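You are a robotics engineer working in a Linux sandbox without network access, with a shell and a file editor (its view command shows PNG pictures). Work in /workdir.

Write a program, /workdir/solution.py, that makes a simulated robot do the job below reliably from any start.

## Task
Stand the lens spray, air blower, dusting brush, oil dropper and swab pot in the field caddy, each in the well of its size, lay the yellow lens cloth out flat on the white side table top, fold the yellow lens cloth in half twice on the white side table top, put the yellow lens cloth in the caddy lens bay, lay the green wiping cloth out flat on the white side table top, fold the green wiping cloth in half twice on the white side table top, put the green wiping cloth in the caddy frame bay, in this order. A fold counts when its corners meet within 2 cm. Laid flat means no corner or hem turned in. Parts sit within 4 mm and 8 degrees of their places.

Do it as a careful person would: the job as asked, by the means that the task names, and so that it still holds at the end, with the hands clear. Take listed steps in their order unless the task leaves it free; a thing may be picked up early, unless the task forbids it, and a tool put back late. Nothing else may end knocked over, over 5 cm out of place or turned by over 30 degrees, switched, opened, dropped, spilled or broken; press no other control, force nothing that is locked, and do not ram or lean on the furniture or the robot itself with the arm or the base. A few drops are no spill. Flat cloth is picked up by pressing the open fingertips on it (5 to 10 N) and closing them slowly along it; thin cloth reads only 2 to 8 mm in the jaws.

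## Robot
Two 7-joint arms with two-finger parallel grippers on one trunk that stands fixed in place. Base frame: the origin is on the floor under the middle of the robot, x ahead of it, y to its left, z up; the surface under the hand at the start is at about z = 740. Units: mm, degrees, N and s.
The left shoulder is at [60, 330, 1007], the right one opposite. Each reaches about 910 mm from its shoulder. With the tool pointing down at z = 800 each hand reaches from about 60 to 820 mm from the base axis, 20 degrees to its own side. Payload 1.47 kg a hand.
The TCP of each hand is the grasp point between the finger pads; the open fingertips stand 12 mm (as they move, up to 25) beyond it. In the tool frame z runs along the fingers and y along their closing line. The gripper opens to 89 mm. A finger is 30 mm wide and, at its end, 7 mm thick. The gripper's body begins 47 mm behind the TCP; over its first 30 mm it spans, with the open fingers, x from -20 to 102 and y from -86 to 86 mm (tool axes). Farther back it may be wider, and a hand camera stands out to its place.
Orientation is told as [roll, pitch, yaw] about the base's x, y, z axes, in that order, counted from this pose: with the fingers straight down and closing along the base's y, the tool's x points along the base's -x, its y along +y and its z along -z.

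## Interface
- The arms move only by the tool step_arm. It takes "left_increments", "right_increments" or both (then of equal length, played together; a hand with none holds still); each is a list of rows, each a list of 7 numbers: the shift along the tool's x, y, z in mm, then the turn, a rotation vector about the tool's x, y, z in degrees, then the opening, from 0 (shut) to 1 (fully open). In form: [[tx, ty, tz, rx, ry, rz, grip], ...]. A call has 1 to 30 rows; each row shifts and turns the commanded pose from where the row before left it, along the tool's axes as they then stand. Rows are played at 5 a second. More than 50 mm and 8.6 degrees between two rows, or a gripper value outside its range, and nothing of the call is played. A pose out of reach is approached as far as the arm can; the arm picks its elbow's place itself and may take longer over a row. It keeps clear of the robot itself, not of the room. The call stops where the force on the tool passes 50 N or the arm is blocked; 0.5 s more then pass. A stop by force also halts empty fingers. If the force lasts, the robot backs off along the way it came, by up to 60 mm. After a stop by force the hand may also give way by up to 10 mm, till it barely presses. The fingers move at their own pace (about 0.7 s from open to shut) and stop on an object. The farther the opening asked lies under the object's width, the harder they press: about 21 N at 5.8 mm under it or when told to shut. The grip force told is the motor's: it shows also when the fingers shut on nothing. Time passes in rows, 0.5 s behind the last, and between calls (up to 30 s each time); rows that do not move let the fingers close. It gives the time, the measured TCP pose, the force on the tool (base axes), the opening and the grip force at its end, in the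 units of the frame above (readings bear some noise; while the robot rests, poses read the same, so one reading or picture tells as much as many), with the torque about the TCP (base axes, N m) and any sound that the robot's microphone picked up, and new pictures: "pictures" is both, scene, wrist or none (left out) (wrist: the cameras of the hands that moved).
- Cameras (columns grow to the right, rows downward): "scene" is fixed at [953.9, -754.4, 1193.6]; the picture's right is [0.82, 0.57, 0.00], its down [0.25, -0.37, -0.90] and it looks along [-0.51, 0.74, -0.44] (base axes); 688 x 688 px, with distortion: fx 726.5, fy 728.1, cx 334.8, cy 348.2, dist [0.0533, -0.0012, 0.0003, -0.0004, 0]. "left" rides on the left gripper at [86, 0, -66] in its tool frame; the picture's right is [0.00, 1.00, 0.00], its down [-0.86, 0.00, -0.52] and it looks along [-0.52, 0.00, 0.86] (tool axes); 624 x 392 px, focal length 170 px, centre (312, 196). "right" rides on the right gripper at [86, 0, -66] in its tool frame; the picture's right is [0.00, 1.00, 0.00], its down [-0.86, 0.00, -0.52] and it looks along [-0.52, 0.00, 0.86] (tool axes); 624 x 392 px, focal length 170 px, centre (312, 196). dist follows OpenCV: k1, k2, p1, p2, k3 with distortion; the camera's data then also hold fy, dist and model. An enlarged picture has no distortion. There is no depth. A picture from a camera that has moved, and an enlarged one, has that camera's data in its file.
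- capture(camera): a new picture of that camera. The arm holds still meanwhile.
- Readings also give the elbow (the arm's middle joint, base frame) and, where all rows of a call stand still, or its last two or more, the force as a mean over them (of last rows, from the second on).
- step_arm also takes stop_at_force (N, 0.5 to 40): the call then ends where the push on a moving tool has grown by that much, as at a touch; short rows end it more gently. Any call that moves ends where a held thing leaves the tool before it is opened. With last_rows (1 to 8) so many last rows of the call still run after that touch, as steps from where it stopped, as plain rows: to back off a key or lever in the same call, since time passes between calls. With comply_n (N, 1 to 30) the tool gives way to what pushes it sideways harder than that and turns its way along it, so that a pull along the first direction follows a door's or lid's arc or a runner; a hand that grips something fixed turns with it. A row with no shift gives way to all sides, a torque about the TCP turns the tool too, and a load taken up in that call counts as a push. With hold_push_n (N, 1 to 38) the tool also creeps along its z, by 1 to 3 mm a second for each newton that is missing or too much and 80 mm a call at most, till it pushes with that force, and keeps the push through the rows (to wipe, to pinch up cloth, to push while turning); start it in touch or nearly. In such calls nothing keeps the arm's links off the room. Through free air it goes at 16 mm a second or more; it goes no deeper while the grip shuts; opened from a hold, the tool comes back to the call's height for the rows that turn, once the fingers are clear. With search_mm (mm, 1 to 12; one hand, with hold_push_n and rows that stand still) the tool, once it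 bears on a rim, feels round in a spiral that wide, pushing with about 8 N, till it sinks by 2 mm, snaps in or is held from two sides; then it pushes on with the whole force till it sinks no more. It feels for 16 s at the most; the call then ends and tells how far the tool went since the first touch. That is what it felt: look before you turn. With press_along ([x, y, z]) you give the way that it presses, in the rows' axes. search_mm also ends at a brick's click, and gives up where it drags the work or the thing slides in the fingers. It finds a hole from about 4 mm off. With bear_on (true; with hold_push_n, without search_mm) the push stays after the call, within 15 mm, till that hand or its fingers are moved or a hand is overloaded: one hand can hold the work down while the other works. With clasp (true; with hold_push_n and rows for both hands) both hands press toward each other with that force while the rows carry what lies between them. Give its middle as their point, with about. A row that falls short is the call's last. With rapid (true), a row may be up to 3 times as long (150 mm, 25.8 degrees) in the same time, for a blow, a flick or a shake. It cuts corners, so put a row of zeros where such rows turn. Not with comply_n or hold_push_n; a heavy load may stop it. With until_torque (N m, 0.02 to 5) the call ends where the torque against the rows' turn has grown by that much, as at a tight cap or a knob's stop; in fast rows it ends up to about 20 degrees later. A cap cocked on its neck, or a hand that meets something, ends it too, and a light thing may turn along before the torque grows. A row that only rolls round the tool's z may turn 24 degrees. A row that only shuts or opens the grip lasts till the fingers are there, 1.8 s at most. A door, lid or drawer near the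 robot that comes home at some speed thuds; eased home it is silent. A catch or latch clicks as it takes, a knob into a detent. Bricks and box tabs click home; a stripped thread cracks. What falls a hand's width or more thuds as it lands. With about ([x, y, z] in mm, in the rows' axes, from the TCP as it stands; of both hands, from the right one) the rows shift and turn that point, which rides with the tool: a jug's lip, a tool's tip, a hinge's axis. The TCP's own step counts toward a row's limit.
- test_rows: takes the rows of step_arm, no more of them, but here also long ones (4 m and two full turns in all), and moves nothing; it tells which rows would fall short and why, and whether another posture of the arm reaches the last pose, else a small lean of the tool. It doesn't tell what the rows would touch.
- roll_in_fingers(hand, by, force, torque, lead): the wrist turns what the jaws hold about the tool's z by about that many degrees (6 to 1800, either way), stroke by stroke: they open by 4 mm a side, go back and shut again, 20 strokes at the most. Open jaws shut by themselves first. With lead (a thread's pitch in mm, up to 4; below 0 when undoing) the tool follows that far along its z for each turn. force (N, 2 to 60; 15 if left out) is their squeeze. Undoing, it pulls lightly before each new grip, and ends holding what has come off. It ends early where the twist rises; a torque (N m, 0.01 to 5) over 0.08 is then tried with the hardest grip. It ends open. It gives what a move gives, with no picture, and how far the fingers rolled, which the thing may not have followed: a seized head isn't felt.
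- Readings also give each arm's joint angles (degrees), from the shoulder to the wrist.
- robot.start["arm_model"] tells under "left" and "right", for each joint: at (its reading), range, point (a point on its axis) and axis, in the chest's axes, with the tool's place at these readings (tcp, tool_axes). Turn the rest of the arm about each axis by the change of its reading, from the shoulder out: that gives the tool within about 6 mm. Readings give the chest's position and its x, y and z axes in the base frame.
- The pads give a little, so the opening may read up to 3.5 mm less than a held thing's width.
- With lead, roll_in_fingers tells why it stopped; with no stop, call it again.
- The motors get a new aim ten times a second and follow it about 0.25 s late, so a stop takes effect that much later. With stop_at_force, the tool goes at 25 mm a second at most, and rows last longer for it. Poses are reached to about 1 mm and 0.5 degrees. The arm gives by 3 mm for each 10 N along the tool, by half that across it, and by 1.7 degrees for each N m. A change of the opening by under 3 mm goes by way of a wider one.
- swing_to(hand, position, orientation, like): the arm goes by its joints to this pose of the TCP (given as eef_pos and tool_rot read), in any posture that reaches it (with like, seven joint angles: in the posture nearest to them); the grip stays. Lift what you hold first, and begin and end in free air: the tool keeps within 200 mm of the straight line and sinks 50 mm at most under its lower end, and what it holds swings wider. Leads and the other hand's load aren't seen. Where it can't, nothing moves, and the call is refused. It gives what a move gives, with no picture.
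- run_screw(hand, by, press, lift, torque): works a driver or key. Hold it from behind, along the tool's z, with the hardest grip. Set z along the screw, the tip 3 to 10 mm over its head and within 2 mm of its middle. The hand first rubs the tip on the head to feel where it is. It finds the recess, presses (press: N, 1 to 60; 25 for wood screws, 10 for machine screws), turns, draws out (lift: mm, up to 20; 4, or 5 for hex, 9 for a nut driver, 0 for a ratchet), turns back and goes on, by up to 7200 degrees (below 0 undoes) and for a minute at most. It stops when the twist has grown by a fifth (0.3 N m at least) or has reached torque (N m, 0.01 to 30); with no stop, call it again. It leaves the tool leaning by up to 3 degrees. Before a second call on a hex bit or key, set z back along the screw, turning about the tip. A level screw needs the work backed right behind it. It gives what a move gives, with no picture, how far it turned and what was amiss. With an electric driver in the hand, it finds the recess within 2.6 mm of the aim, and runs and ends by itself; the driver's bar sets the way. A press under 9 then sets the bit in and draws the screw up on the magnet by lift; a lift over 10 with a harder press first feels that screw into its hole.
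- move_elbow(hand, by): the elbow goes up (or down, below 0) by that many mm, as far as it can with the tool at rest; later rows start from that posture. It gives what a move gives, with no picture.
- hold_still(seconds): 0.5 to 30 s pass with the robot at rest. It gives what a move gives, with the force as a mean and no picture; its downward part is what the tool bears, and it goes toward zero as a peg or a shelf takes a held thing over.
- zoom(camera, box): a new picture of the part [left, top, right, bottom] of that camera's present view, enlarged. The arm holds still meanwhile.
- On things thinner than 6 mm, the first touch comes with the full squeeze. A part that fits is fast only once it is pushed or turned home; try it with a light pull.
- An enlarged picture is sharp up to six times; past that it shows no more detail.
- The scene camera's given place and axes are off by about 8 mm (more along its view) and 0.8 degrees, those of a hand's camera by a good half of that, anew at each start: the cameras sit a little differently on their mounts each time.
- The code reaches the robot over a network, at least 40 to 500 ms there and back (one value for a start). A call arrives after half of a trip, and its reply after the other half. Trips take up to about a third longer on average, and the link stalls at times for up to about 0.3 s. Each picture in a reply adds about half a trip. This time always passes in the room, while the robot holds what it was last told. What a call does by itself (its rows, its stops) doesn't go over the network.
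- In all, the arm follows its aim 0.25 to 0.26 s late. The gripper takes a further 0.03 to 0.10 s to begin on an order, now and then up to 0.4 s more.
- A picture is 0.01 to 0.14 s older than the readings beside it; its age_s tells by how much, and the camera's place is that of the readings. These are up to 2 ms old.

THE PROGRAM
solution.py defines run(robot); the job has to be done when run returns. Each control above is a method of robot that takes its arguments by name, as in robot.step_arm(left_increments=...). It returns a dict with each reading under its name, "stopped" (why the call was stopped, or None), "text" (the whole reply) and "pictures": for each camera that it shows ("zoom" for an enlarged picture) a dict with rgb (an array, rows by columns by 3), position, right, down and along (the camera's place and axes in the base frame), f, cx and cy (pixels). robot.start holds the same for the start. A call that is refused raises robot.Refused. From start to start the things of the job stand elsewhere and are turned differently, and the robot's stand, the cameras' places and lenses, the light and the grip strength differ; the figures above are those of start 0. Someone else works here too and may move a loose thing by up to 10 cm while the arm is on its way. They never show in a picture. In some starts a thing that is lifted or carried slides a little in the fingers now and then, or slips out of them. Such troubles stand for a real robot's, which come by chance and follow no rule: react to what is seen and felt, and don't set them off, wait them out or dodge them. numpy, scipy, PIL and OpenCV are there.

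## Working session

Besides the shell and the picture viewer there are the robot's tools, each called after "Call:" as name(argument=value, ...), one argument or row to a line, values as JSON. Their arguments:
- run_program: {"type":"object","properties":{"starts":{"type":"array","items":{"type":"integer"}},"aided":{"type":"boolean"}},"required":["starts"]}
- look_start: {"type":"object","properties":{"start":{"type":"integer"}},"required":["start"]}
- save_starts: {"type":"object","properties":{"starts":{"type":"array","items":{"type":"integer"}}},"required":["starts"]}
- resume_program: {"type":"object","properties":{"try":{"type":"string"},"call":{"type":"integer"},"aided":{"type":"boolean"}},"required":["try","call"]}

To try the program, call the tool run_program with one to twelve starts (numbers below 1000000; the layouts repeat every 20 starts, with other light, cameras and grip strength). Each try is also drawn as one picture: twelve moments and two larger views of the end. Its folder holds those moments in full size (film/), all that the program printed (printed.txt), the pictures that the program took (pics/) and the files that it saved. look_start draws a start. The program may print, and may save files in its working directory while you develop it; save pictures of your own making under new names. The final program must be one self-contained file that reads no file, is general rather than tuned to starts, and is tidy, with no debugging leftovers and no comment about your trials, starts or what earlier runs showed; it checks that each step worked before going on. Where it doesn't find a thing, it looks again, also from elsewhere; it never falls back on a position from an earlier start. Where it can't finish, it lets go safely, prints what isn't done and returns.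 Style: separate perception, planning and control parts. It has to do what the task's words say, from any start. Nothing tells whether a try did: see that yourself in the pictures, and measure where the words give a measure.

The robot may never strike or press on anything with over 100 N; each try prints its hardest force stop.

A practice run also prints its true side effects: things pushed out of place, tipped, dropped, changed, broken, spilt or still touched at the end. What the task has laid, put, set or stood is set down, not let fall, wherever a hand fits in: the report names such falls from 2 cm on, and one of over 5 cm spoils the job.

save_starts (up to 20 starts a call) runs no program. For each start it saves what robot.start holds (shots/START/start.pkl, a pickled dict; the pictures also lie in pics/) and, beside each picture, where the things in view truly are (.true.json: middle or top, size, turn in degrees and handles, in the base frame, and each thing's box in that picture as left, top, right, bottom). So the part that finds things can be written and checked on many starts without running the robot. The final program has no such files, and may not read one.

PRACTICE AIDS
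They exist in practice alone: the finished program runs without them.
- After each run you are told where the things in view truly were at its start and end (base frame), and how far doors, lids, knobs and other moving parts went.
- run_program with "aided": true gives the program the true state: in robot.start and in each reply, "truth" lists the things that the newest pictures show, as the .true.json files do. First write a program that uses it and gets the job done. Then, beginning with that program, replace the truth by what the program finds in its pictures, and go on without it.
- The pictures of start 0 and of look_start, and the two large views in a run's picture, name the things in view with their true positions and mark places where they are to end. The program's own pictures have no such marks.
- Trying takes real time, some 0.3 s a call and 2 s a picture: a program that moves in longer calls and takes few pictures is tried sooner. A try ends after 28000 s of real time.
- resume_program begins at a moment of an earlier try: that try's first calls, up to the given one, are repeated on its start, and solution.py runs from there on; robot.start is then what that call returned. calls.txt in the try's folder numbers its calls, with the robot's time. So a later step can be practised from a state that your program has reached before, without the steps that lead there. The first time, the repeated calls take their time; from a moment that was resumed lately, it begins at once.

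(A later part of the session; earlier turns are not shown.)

```bash
cd /workdir; python3 /tmp/s1.py 081 | cut -c1-330; grep -n "smooth" -B2 -A3 runs/081_start215/printed.txt | sed -n 1,30p | cut -c1-200; grep -n "smooth" -B2 -A3 runs/081_start217/printed.txt | sed -n 1,30p | cut -c1-200; tail -12 runs/081_start200/printed.txt | cut -c1-200; grep -h -A8 Traceback runs/081_*/printed.txt | cut -c1-150 | head -30
```

```text
081_start200 
   g 26 s61 A75 H93g8 ~~97g7 51(13) <H+@153> 27(39) <Q+@168> 31(17) {T1} 21(57) {T3 bay} 
   y 25 s29 H51 A94g9 ~~~96g10 48(8) <H+@283> 25(21) <Q+@298> 25(33) {S2} 37 {S3} [334 t840 r1869] END
081_start201 
   g 27 s61 A76 H96g15 ~~98g8 51(15) <H+@143> 27(39) <Q+@157> 27(26) {S3} 27(35) {T0} 26(36) {T1} 27(26) {S1} 28(29) {S2} 29(35) {T2 bay} 
   y 26 s44 H52 A73 A87g4 A88g28 H96g6 ~~98g6 52(24) <H+@367> 30(47) <Q-@381> 30(47) s49 x48 A74 A98g4 ~~99g2 52(22) <H+@463> 30(76) <Q-@477> [477 t1119 r2416] END
081_start204 
   g 26 s60 A74 H97g13 ~~~97g12 A94g12 ~~~98g5 51(14) <H+@216> 27(16) <Q+@232> 26(19) {S1} 27(29) {T2} 32(79) {T4} 31 {S3 bay} 
   y 29 s26 A50 H94g7 ~~~95g7 51(16) <H+@402> 25(19) <Q+@419> 36(27) {T1} 36 {S2 bay} [452 t898 r1958] END
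081_start205 
   g 26 s57 A75 H96g17 ~~~97g19 A98g22 ~~~98g10 51(15) <H+@205> 26(21) <Q+@221> 26(33) {T0} 26(23) {S2} 26(24) {S1} 26(30) {S3} 27(27) {T4} 31(72) {T1 bay} 
   y 28 s43 H57 A84 A97g27 ~~98g21 A96g8 ~~R98g6 51(20) <H+@440> 25(23) <Q+@454> 26(46) {S3 bay} [471 t1043 r2314] END
081_start206 
   g 27 s52 A79 A70 A101g7 ~~103g4 53(8) <H+@191> 27(14) <Q+@207> 29(38) {S1} 34(34) {T4 bay} 
   y 27 s45 H43 A86 A92g8 ~~99g5 51(8) <H+@335> 26(14) <Q+@351> 27(24) {T0} 23 {S2} 34 {T2 bay} [404 t980 r2094] END
081_start208 
   g 26 s46 A75 H96g5 ~~97g7 50(5) <H+@164> 26(27) <Q+@180> 26(27) {T1} 27(37) {T0} 33(21) {S1} {T4 EMPTY} 34(20) 
   y 28 s45 H50 A96g7 ~~~98g5 51(9) <H+@324> 25(18) <Q+@340> 27(47) {T0} [360 t776 r1822] END
081_start210 
   g 26 s62 H68 A99g6 ~~98g7 51(10) <H+@168> 26(12) <Q+@184> 28(26) {T0} 36(35) {S2} 33(49) {S3 bay} 
   y 30 s33 H57 A94g11 ~~95g4 50(13) <H+@330> 25(11) <Q+@348> 25(17) {T2} 25(15) {S3} [385 t866 r1925] END
081_start212 
   g 27 s59 A77 A99g6 ~~99g7 52(13) <H+@165> 28(31) <Q+@182> 26(26) {S3} 27(27) {T2} 28(22) {S1} 27(26) {S2} 27(27) {T3} 30(70) {T0 bay} 
   y 28 s46 H39 A50 A95g7 ~~98g4 50(16) <H+@376> 27(25) <Q+@392> 30(86) {T0} 34(29) {S2 bay} [427 t921 r2170] END
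081_start214 
   g 26 s51 A97g12 ~~98g4 52(9) <H+@215> 27(24) <Q+@230> 28(31) {S2} 33(54) {T4} 28(76) {S3 bay} 
   y 27 s41 H43 A45 A94g11 ~~97g12 A95g5 ~~97g4 50(18) <H+@411> 29(83) <Q-@426> 29(83) s46 H95g5 ~~97g5 50(17) <H+@478> 25 <Q+@493> 25(30) {T2 bay} [511 t1120 r2253] END
081_start215 
   g 26 s71 A97g7 ~~34 A68 A98g8 ~~101g5 52(5) <H+@218> 27(29) <Q+@236> 28(22) {S3} 28(34) {S1} [274 t588 r1169] END
081_start217 
   g 26 s59 H72 A99g8 ~~38 A67 A68 H87g17 A86 A97g13 ~~~98g10 51(9) <H+@267> 27(25) <Q+@282> 28(35) {S2} 27(32) {S1} 28(37) {T1} !!raise Trouble(f"the {cloth.name} was not found") !!lib.Trouble: the green wiping cloth was not found [361 t748 r1724] END
081_start219 
   g 27 s47 H60 A96g6 ~~95g9 49(13) <H+@160> 29(55) <Q-@176> 29(55) s44 H94g20 ~~~97g17 A100g5 ~~101g4 53(26) <H+@273> 28(83) <Q-@290> 28(83) s44 A71 H96g18 ~~~96g15 A98g6 ~~99g6 50(20) <H+@398> 26(34) <Q+@414> 28(37) {T0 bay} 
   y 28 s46 H39 A77 A95g11 ~~97g7 50(13) <H+@528> 26(46) <Q+@544> 31(79) {T3 bay} [564 t1356 r3049] END
50-[119 t263 r423]   untwist [26.5,-50.3,-16.0,154.2,-18.4,61.3,21.5]
51-[125 t270 r435] SEEN green 60540 [253.2,255.2] [3.1,7.0,2.7,2.6] open 0.94 top 760.0 [[289,273,741],[510,236,741],[522,9,741],[272,19,743]] 
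52:[125 t270 r435]   smooth left [524.1,5.2] 6.99
53:[131 t282 r457]   smooth left [538.2,223.6] 2.73
54-[143 t304 r499] SEEN green 21108 [146.4,229.8] [24.4,6.7,22.4,39.5] open 0.34 top 797.0 [[455,206,741],[532,300,742],[465,189,741],[368,122,742]] 
55-[143 t304 r499]   pair [531.6,296.8] [439.6,87.8] -0.85 best -0.42 h -23.76 (0 -10)
56-[150 t318 r524]   pinched ((2.50 [509.4,249.1,766.3]) (3.30 [458.3,134.5,768.6]))
--
63-[180 t380 r682]   release ((2.60 [520.7,215.1,769.2]) (2.70 [523.9,37.4,771.0]))
64-[188 t392 r696] SEEN green 61395 [253.1,257.1] [5.2,7.9,2.0,2.1] open 0.95 top 753.0 [[535,241,741],[522,7,743],[274,4,741],[286,254,744]] 
65:[188 t392 r696]   smooth left [525.6,3.4] 7.87
66:[193 t403 r711]   smooth left [528.1,241.8] 2.02
67-[203 t421 r741] SEEN green 63230 [255.6,258.3] [5.3,3.0,1.4,2.2] open 1.0 top 750.0 [[539,248,741],[527,-3,743],[276,4,741],[285,253,743]] 
68-[208 t433 r765]   pinched ((2.60 [292.4,129.4,766.6]) (2.50 [517.7,124.1,766.2]))
69-  [210] > taken
56-[127 t263 r420]   release ((2.50 [573.5,163.2,769.2]) (1.50 [576.5,-11.7,771.9]))
57-[133 t273 r433] SEEN green 62139 [254.0,254.0] [3.4,4.1,8.5,0.0] open 0.96 top 753.0 [[339,203,741],[585,201,742],[593,-39,741],[341,-44,748]] 
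58:[133 t273 r433]   smooth left [591.9,-41.1] 4.10
59:[138 t283 r447]   smooth left [591.9,199.8] 8.48
60-[147 t299 r480] SEEN green 23877 [142.8,243.9] [14.7,8.8,6.9,28.4] open 0.37 top 785.0 [[359,96,741],[442,226,749],[417,89,741],[375,21,741]] 
61-[147 t299 r480]   pair [442.5,225.9] [461.5,-7.1] -0.01 best -0.01 h 4.66 (0 0)
62-[153 t311 r501]   pinched ((8.10 [444.6,173.7,768.3]) (3.80 [448.4,36.4,767.5]))
--
85-[231 t467 r953]   release ((2.30 [573.9,167.2,769.7]) (3.20 [574.8,-14.6,772.9]))
86-[237 t477 r969] SEEN green 60392 [253.1,255.4] [2.9,13.1,2.5,12.8] open 0.93 top 769.0 [[602,188,741],[575,-32,746],[344,-52,741],[365,188,758]] 
87:[237 t477 r969]   smooth left [589.1,-48.3] 13.14
88:[242 t487 r998]   smooth left [587.7,190.9] 2.51
89:[247 t498 r1021]   smooth left [349.2,201.1] 12.79
90-[254 t512 r1041] SEEN green 60981 [253.9,254.3] [4.4,10.1,3.2,0.0] open 0.92 top 776.0 [[635,161,741],[607,-74,751],[377,-76,741],[387,175,755]] 
91-[258 t523 r1058]   pinched ((1.90 [388.5,52.4,766.2]) (2.30 [608.5,45.1,766.4]))
92-  [260] > taken
                 ~~~~~~~~~~~~~~~~~~~^^^^^^^^^^^^^^^^^^^
  File "/workdir/dev/harness.py", line 17, in f
    rep=getattr(s.r,n)(**k); s.n+=1
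           ~~~~~~~~~~~~^^
Refused: give rows for one hand, or as many for the one as for the other
[334 t840 r1869] END
                                                                                                                                                                                                        
                                                                                                                                                                                                        
Traceback (most recent call last):
  File "/workdir/dev/harness.py", line 57, in wrapped
    try: body(SPY)
         ~~~~^^^^^
  File "/workdir/dev/x1.py", line 49, in body
    if series(w,c,5,tmax): break
       ~~~~~~^^^^^^^^^^^^
  File "/workdir/dev/x1.py", line 42, in series
    regrasp(w,c,o,names[-1],VAR[names[-1]],bay=True); w.lookout.check_caddy('right'); return True
--
Traceback (most recent call last):
  File "/workdir/dev/harness.py", line 57, in wrapped
    try: body(SPY)
         ~~~~^^^^^
  File "/workdir/dev/x1.py", line 49, in body
    if series(w,c,5,tmax): break
       ~~~~~~^^^^^^^^^^^^
  File "/workdir/dev/x1.py", line 42, in series
    regrasp(w,c,o,names[-1],VAR[names[-1]],bay=True); w.lookout.check_caddy('right'); return True
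--
Traceback (most recent call last):
  File "/workdir/dev/harness.py", line 57, in wrapped
    try: body(SPY)
         ~~~~^^^^^
  File "/workdir/dev/x1.py", line 49, in body
    if series(w,c,5,tmax): break
       ~~~~~~^^^^^^^^^^^^
  File "/workdir/dev/x1.py", line 40, in series
    try: o=regrasp(w,c,o,names[i],VAR[names[i]])
--
```

```bash
cd /workdir; cat dev/ed.py; cat /tmp/t7.py; sed -n 125,166p src/a_common.py; grep -n "class Scene" -A42 src/e_plan.py; grep -h -B1 -A4 "RG S3" runs/081_*/printed.txt | grep -A0 -i "hangs\|RG S3" | cut -c1-220 | head; grep -h -B3 "RG S3" runs/081_*/printed.txt | grep hangs; sed -n 1,60p src/a_common.py
```

```text
def sub(p,*pairs):
    p='/workdir/'+p; s=open(p).read()
    for a,b in pairs:
        assert a in s,(p,a)
        s=s.replace(a,b)
    open(p,'w').write(s)
def cut(p,start,end,new):
    p='/workdir/'+p; s=open(p).read(); a=s.index(start); b=s.index(end,a+1) if end else len(s)
    open(p,'w').write(s[:a]+new+s[b:])
import sys; sys.path.insert(0,'/workdir/dev')
from fake import *
import x1, harness, types
harness.SPY=types.SimpleNamespace(n=0,t0=time.time(),T={},t=0)
x1.note=lib.note=lambda *a:None; x1.spread=lambda c:0; x1.peek=lambda *a:None; x1.corners=lambda c:np.zeros((4,3)); lib.hang_state=lambda *a:0; Arms.look=lambda *a:None
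for n in ([int(a) for a in sys.argv[1:]] or (0,1,4,5,8,10)):
    R=Fake(n); T=truth0(n); arms=Arms(R); lo=Lookout(arms); sc=lo.scene; tb=np.array(T['white side table top']['top'][:2]); sc.table=Frame(tb,0); sc.caddy=Frame(tb+(-22,-275),0); sc.seated=set(TOOLS)
    side={h:np.sign(arms.pose[h].heading) for h in HANDS}
    arms.go("left", pose_at((500,280), 1020, 150*side['left'])); arms.lean_elbow("left",42); R.maxy=0; lo.visit(left=pose_at((460,270),980,0),right=pose_at((440,-110),980,0))
    near=lane_place(sc); w=ClothWork(arms,lo)
    for c,h in zip(CLOTHS,((-143,215),(5,224))):
        nr=lane_place(sc,30,310); w.place=tb+h; q=short_edge_run(sc)[-1][0]
        seq=[poly(tb+h+np.array([[-80,20],[0,60],[70,30],[60,-50],[-20,-50]])),poly(nr+np.array([[30,170],[190,110],[275,-105],[70,-30]])),
             poly(near+np.array([[85,125],[290,125],[330,80],[330,-80],[290,-125],[85,-125]])),poly(near+(185,0)+box_corners(253)),poly(wall_run(sc)[-1][0]-(0,45)+box_corners((253,126))),
             *[poly(q-(45,0)+box_corners(128))]*6,poly(sc.caddy.to_base(c.bay)+box_corners(124))]
        def look(cloth,place):
            by=sc.caddy.to_local(place)[1]<91; hand,other=HANDS[::-1] if by else HANDS; lo.visit(None,'none',**{hand:viewing_pose(place,290 if by else 370,0,10),other:PARK[other]}); return seq.pop(0)
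        lo.cloth_outline=look; lo.check_caddy=lambda h:True; print(x1.series(w,c,5,1e9),len(seq),end=' ')
    print(n,tb,"lean",round(R.ml),'calls',R.n,'max elbow y',round(R.maxy),"j6",round(R.j6),len(R.warn),R.warn[:1],R.warn[-1:])
    return Rotation.from_euler("ZYX", [heading, -tilt, 180.0 + roll], degrees=True).as_matrix()


def read_pose(reply, hand):
    """The measured TCP and tool axes of a hand."""
    spin = Rotation.from_euler("xyz", reply[hand + "_tool_rot"], degrees=True).as_matrix()
    return np.array(reply[hand + "_eef_pos"], float), spin @ TOOL_AT_ZERO


def fingertip(gap):
    """How far the fingertips stand beyond the TCP at this opening."""
    return float(np.sqrt(55.0 ** 2 - (gap / 2 - 9.0) ** 2) - 30.0)


def gripper_boxes(gap):
    """The gripper as boxes (low corner, high corner) in tool axes; the first four are fingers."""
    half, tip = gap / 2, fingertip(gap)
    boxes = []
    for x, y0, y1, z0, z1 in ((15, half, half + 7, tip - 10, tip),
                              (16, half, half + 14, tip - 42, tip - 10),
                              (16, half - 3, half + 34, tip - 72, tip - 40),
                              (8, 0, half + 42, -100, tip - 60)):
        boxes += [((-x, y0, z0), (x, y1, z1)), ((-x, -y1, z0), (x, -y0, z1))]
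    boxes += [((-22, -54, -80), (22, 54, -47)), ((-38, -54, -150), (38, 54, -80)),
              ((-60, -22, -122), (-30, 22, -78)), ((70, -16, -100), (108, 16, -62)),
              ((-45, -45, -260), (45, 45, -150))]
    return np.array(boxes, float)


class Frame:
    """A place and turn in the table's plane."""

    def __init__(self, origin, angle):
        self.origin, self.angle = np.array(origin, float), float(angle)

    def to_base(self, local):
        return self.origin + np.asarray(local, float) @ turned(self.angle).T

    def to_local(self, xy):
        return (np.asarray(xy, float)[..., :2] - self.origin) @ turned(self.angle)


14:class Scene:
15-    """What is believed of the table, the caddy, the tools and the cloths that lie about."""
16-
17-    def __init__(self):
18-        self.table = self.caddy = None
19-        self.loose, self.seated, self.heaps = {}, set(), {}
20-
21-    def seat(self, tool):
22-        """The tool's stance in its well."""
23-        return standing(self.caddy.to_base(tool.well), TABLE_Z + CADDY_FLOOR)
24-
25-    def stance(self, tool):
26-        return self.seat(tool) if tool in self.seated else self.loose.get(tool)
27-
28-    def blocks(self, *without):
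29-        """All that a hand has to keep clear of. Beyond the table's sides are a bench and a wall."""
30-        def block(frame, middle, half, radius, top):
31-            return Block(Frame(frame.to_base(middle), frame.angle), np.array(half), radius, top)
32-
33-        beside = TABLE_SIZE[1] / 2 + 500
34-        overhang = min(self.table.to_local(self.caddy.to_base(box_corners(CADDY_SIZE)))[:, 1].min() - 515, -beside)
35-        blocks = [block(self.table, (0, overhang), (900, 500), 0, TABLE_Z + 50),
36-                  block(self.table, (0, -beside - 50), (900, 500), 0, TABLE_Z + 90),
37-                  block(self.table, (0, beside - 12), (900, 500), 0, TABLE_Z + 2000)]
38-        half, top = CADDY_SIZE / 2 - 1.5, TABLE_Z + CADDY_WALL
39-        blocks += [block(self.caddy, (0, y), (half[0], 0), 1.5, top) for y in (-half[1], half[1])]
40-        blocks += [block(self.caddy, (x, 0), (0, half[1]), 1.5, top)
41-                   for x in (half[0], -half[0], *(c.bay[0] + BAY_SIZE[0] / 2 + 1.5 for c in CLOTHS))]
42-        for tool in TOOLS:
43-            blocks.append(block(self.caddy, tool.well, (0, 0), tool.well_radius + 3,
44-                                TABLE_Z + CADDY_RIM))
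45-            stance = self.stance(tool)
46-            if tool not in without and stance is not None:
47-                for height in np.linspace(tool_height(tool), 5, 10):
48-                    middle, radius = stance.foot + height * stance.axis, tool_radius(tool, height)
49-                    blocks.append(Block(Frame(middle[:2], 0), np.zeros(2), radius,
50-                                        middle[2] + radius * length(stance.axis[:2])))
51-        return blocks
52-
53-
54-def free_spots(scene, *without):
55-    """Spots on the table, and how far each one is from the caddy and whatever else is about."""
56-    spots = table_grid(scene.table, TABLE_Z)[12:-12:6, 12:-12:6].reshape(-1, 3)
[331 t832 r1860] RG S3 tab yellow 321 (8.50) [[436.0,4.0,741.0],[424.0,17.0,745.0],[425.0,15.0,745.0],[433.0,37.0,749.0]] [[427.0,7.0,741.0],[416.0,20.0,744.0],[417.0,18.0,745.0],[425.0,39.0,749.0]] [[451.0,-31.0,741.0],
--
[174 t393 r701] RG S3 tab green 164 (7.60) [[473.0,11.0,741.0],[467.0,31.0,741.0],[486.0,17.0,742.0],[492.0,1.0,741.0]] [[476.0,11.0,741.0],[469.0,28.0,741.0],[488.0,15.0,742.0],[495.0,-1.0,741.0]] [[487.0,9.0,741.0],[47
--
[184 t412 r760]   hangs [[-14,-67,-120],[-7,-50,-139],[-6,-61,-132],[37,-50,-129]]
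--
[300 t601 r1295] RG S3 bay green 290 (3.20) [[334.0,180.0,748.0],[319.0,152.0,741.0],[350.0,103.0,742.0],[381.0,125.0,755.0]] [[336.0,178.0,748.0],[324.0,153.0,741.0],[355.0,104.0,742.0],[385.0,127.0,756.0]] [[606.0,-64.
--
[288 t631 r1314] RG S3 tab green 278 (4.10) [[360.0,29.0,751.0],[363.0,23.0,743.0],[361.0,23.0,741.0],[384.0,25.0,753.0]] [[358.0,40.0,752.0],[360.0,34.0,743.0],[360.0,33.0,741.0],[383.0,35.0,758.0]] [[373.0,36.0,753.0],
--
[326 t819 r1834]   hangs [[10,-85,-118],[48,1,-174],[33,20,-174],[-9,-30,-118]]
[169 t381 r671]   hangs [[-8,-71,-102],[-14,-53,-119],[-16,-58,-109],[8,-62,-114]]
[295 t590 r1264]   hangs [[-38,2,-139],[-32,-18,-160],[5,-51,-151],[-31,-39,-92]]
[283 t614 r1265]   hangs [[-21,-43,-124],[8,-48,-126],[7,-42,-140],[-27,-38,-99]]
[465 t1032 r2279]   hangs [[7,-52,-125],[-8,-38,-102],[-11,-50,-123],[4,-55,-120]]
[228 t499 r1028]   hangs [[-25,90,-139],[0,89,-142],[-13,-40,-144],[-33,-27,-112]]
[376 t836 r1830]   hangs [[-4,-50,-116],[1,-43,-118],[-34,-55,-100],[-26,-49,-115]]
[193 t422 r850]   hangs [[5,-69,-130],[-29,-60,-110],[-8,-62,-123],[-12,-70,-104]]
[274 t581 r1017]   hangs [[-39,-10,-140],[-22,-35,-149],[-9,-69,-124],[-23,-59,-99]]
"""Packs the field caddy: five tools into their wells, two cloths laid flat, folded and stowed.

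The file has four parts: what is known beforehand, perception, planning and control. The job
itself, which strings them together, comes last. Units are mm, degrees, N and s, in the base frame.
"""
import contextlib
import functools
import itertools
import re
from collections import namedtuple

import cv2
import numpy as np
from scipy import ndimage
from scipy.optimize import least_squares, minimize
from scipy.spatial.transform import Rotation

# ======================================================================================
# Known shapes and small helpers
# ======================================================================================

HANDS = ("left", "right")
SHOULDER = {"left": np.array([60.0, 330.0, 1007.0]), "right": np.array([60.0, -330.0, 1007.0])}
FULL_GAP = 89.0
UP = np.array([0.0, 0.0, 1.0])
TOOL_AT_ZERO = np.diag([-1.0, 1.0, -1.0])

# The hand cameras, in tool axes.
CAMERA_PLACE = np.array([86.0, 0.0, -66.0])
CAMERA_AXES = np.array([[0.0, 1.0, 0.0], [-0.856, 0.0, -0.518], [-0.518, 0.0, 0.856]]).T
CAMERA_FOCAL, PICTURE_SIZE = 170.0, np.array([624.0, 392.0])

TABLE_Z = 740.0
TABLE_SIZE = np.array([570.0, 763.0])

# The caddy, in its own frame: x along it toward the wells, heights over the table.
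CADDY_SIZE = np.array([456.0, 182.0])
CADDY_FLOOR, CADDY_RIM, CADDY_WALL = 4.0, 30.0, 34.0
BAY_SIZE = np.array([162.0, 176.0])

# profile: (height, radius) from the foot up; paint: (up to this height, colour);
# well: its middle in the caddy; hold: height of the TCP and how far it stays behind the axis;
# width: between the jaws; balance: the height at which it is taken when it has fallen over.
Tool = namedtuple("Tool", "name profile paint well well_radius hold width balance")
TOOLS = (
    Tool("lens spray", ((0, 16), (67, 16), (75, 9.5), (85, 9.5), (85.1, 6.5), (99, 6.5)),
         ((28, "white"), (58, "sky"), (99, "white")), (128.0, 0.0), 17.0, (62.0, 8.0), 32.0, 45.0),
    Tool("air blower", ((0, 19), (28, 19), (44, 22), (56, 22), (70, 17), (78, 6), (118, 2)),
         ((78, "red"), (118, "dark")), (192.0, 43.0), 20.0, (62.0, 8.0), 44.0, 48.0),
    Tool("dusting brush", ((0, 12), (58, 12), (82, 14.5), (88, 10), (90, 4)),
         ((46, "tan"), (58, "white"), (90, "dark")), (128.0, 60.0), 13.0, (59.0, 14.0), 24.0, 40.0),
    Tool("oil dropper", ((0, 8), (42, 8), (45, 5), (54, 5), (54.1, 2.5), (64, 1.6)),
         ((45, "orange"), (64, "dark")), (128.0, -60.0), 9.0, (58.0, 3.0), 16.0, 34.0),
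    Tool("swab pot", ((0, 24), (68, 24), (68.1, 25), (80, 25)),
         ((68, "blue"), (80, "white")), (192.0, -43.0), 25.0, (75.0, 5.0), 50.0, 45.0),
)

# bay: its middle in the caddy.
Cloth = namedtuple("Cloth", "name colour bay")
CLOTHS = (Cloth("yellow lens cloth", "yellow", (-144.0, 0.0)),
```

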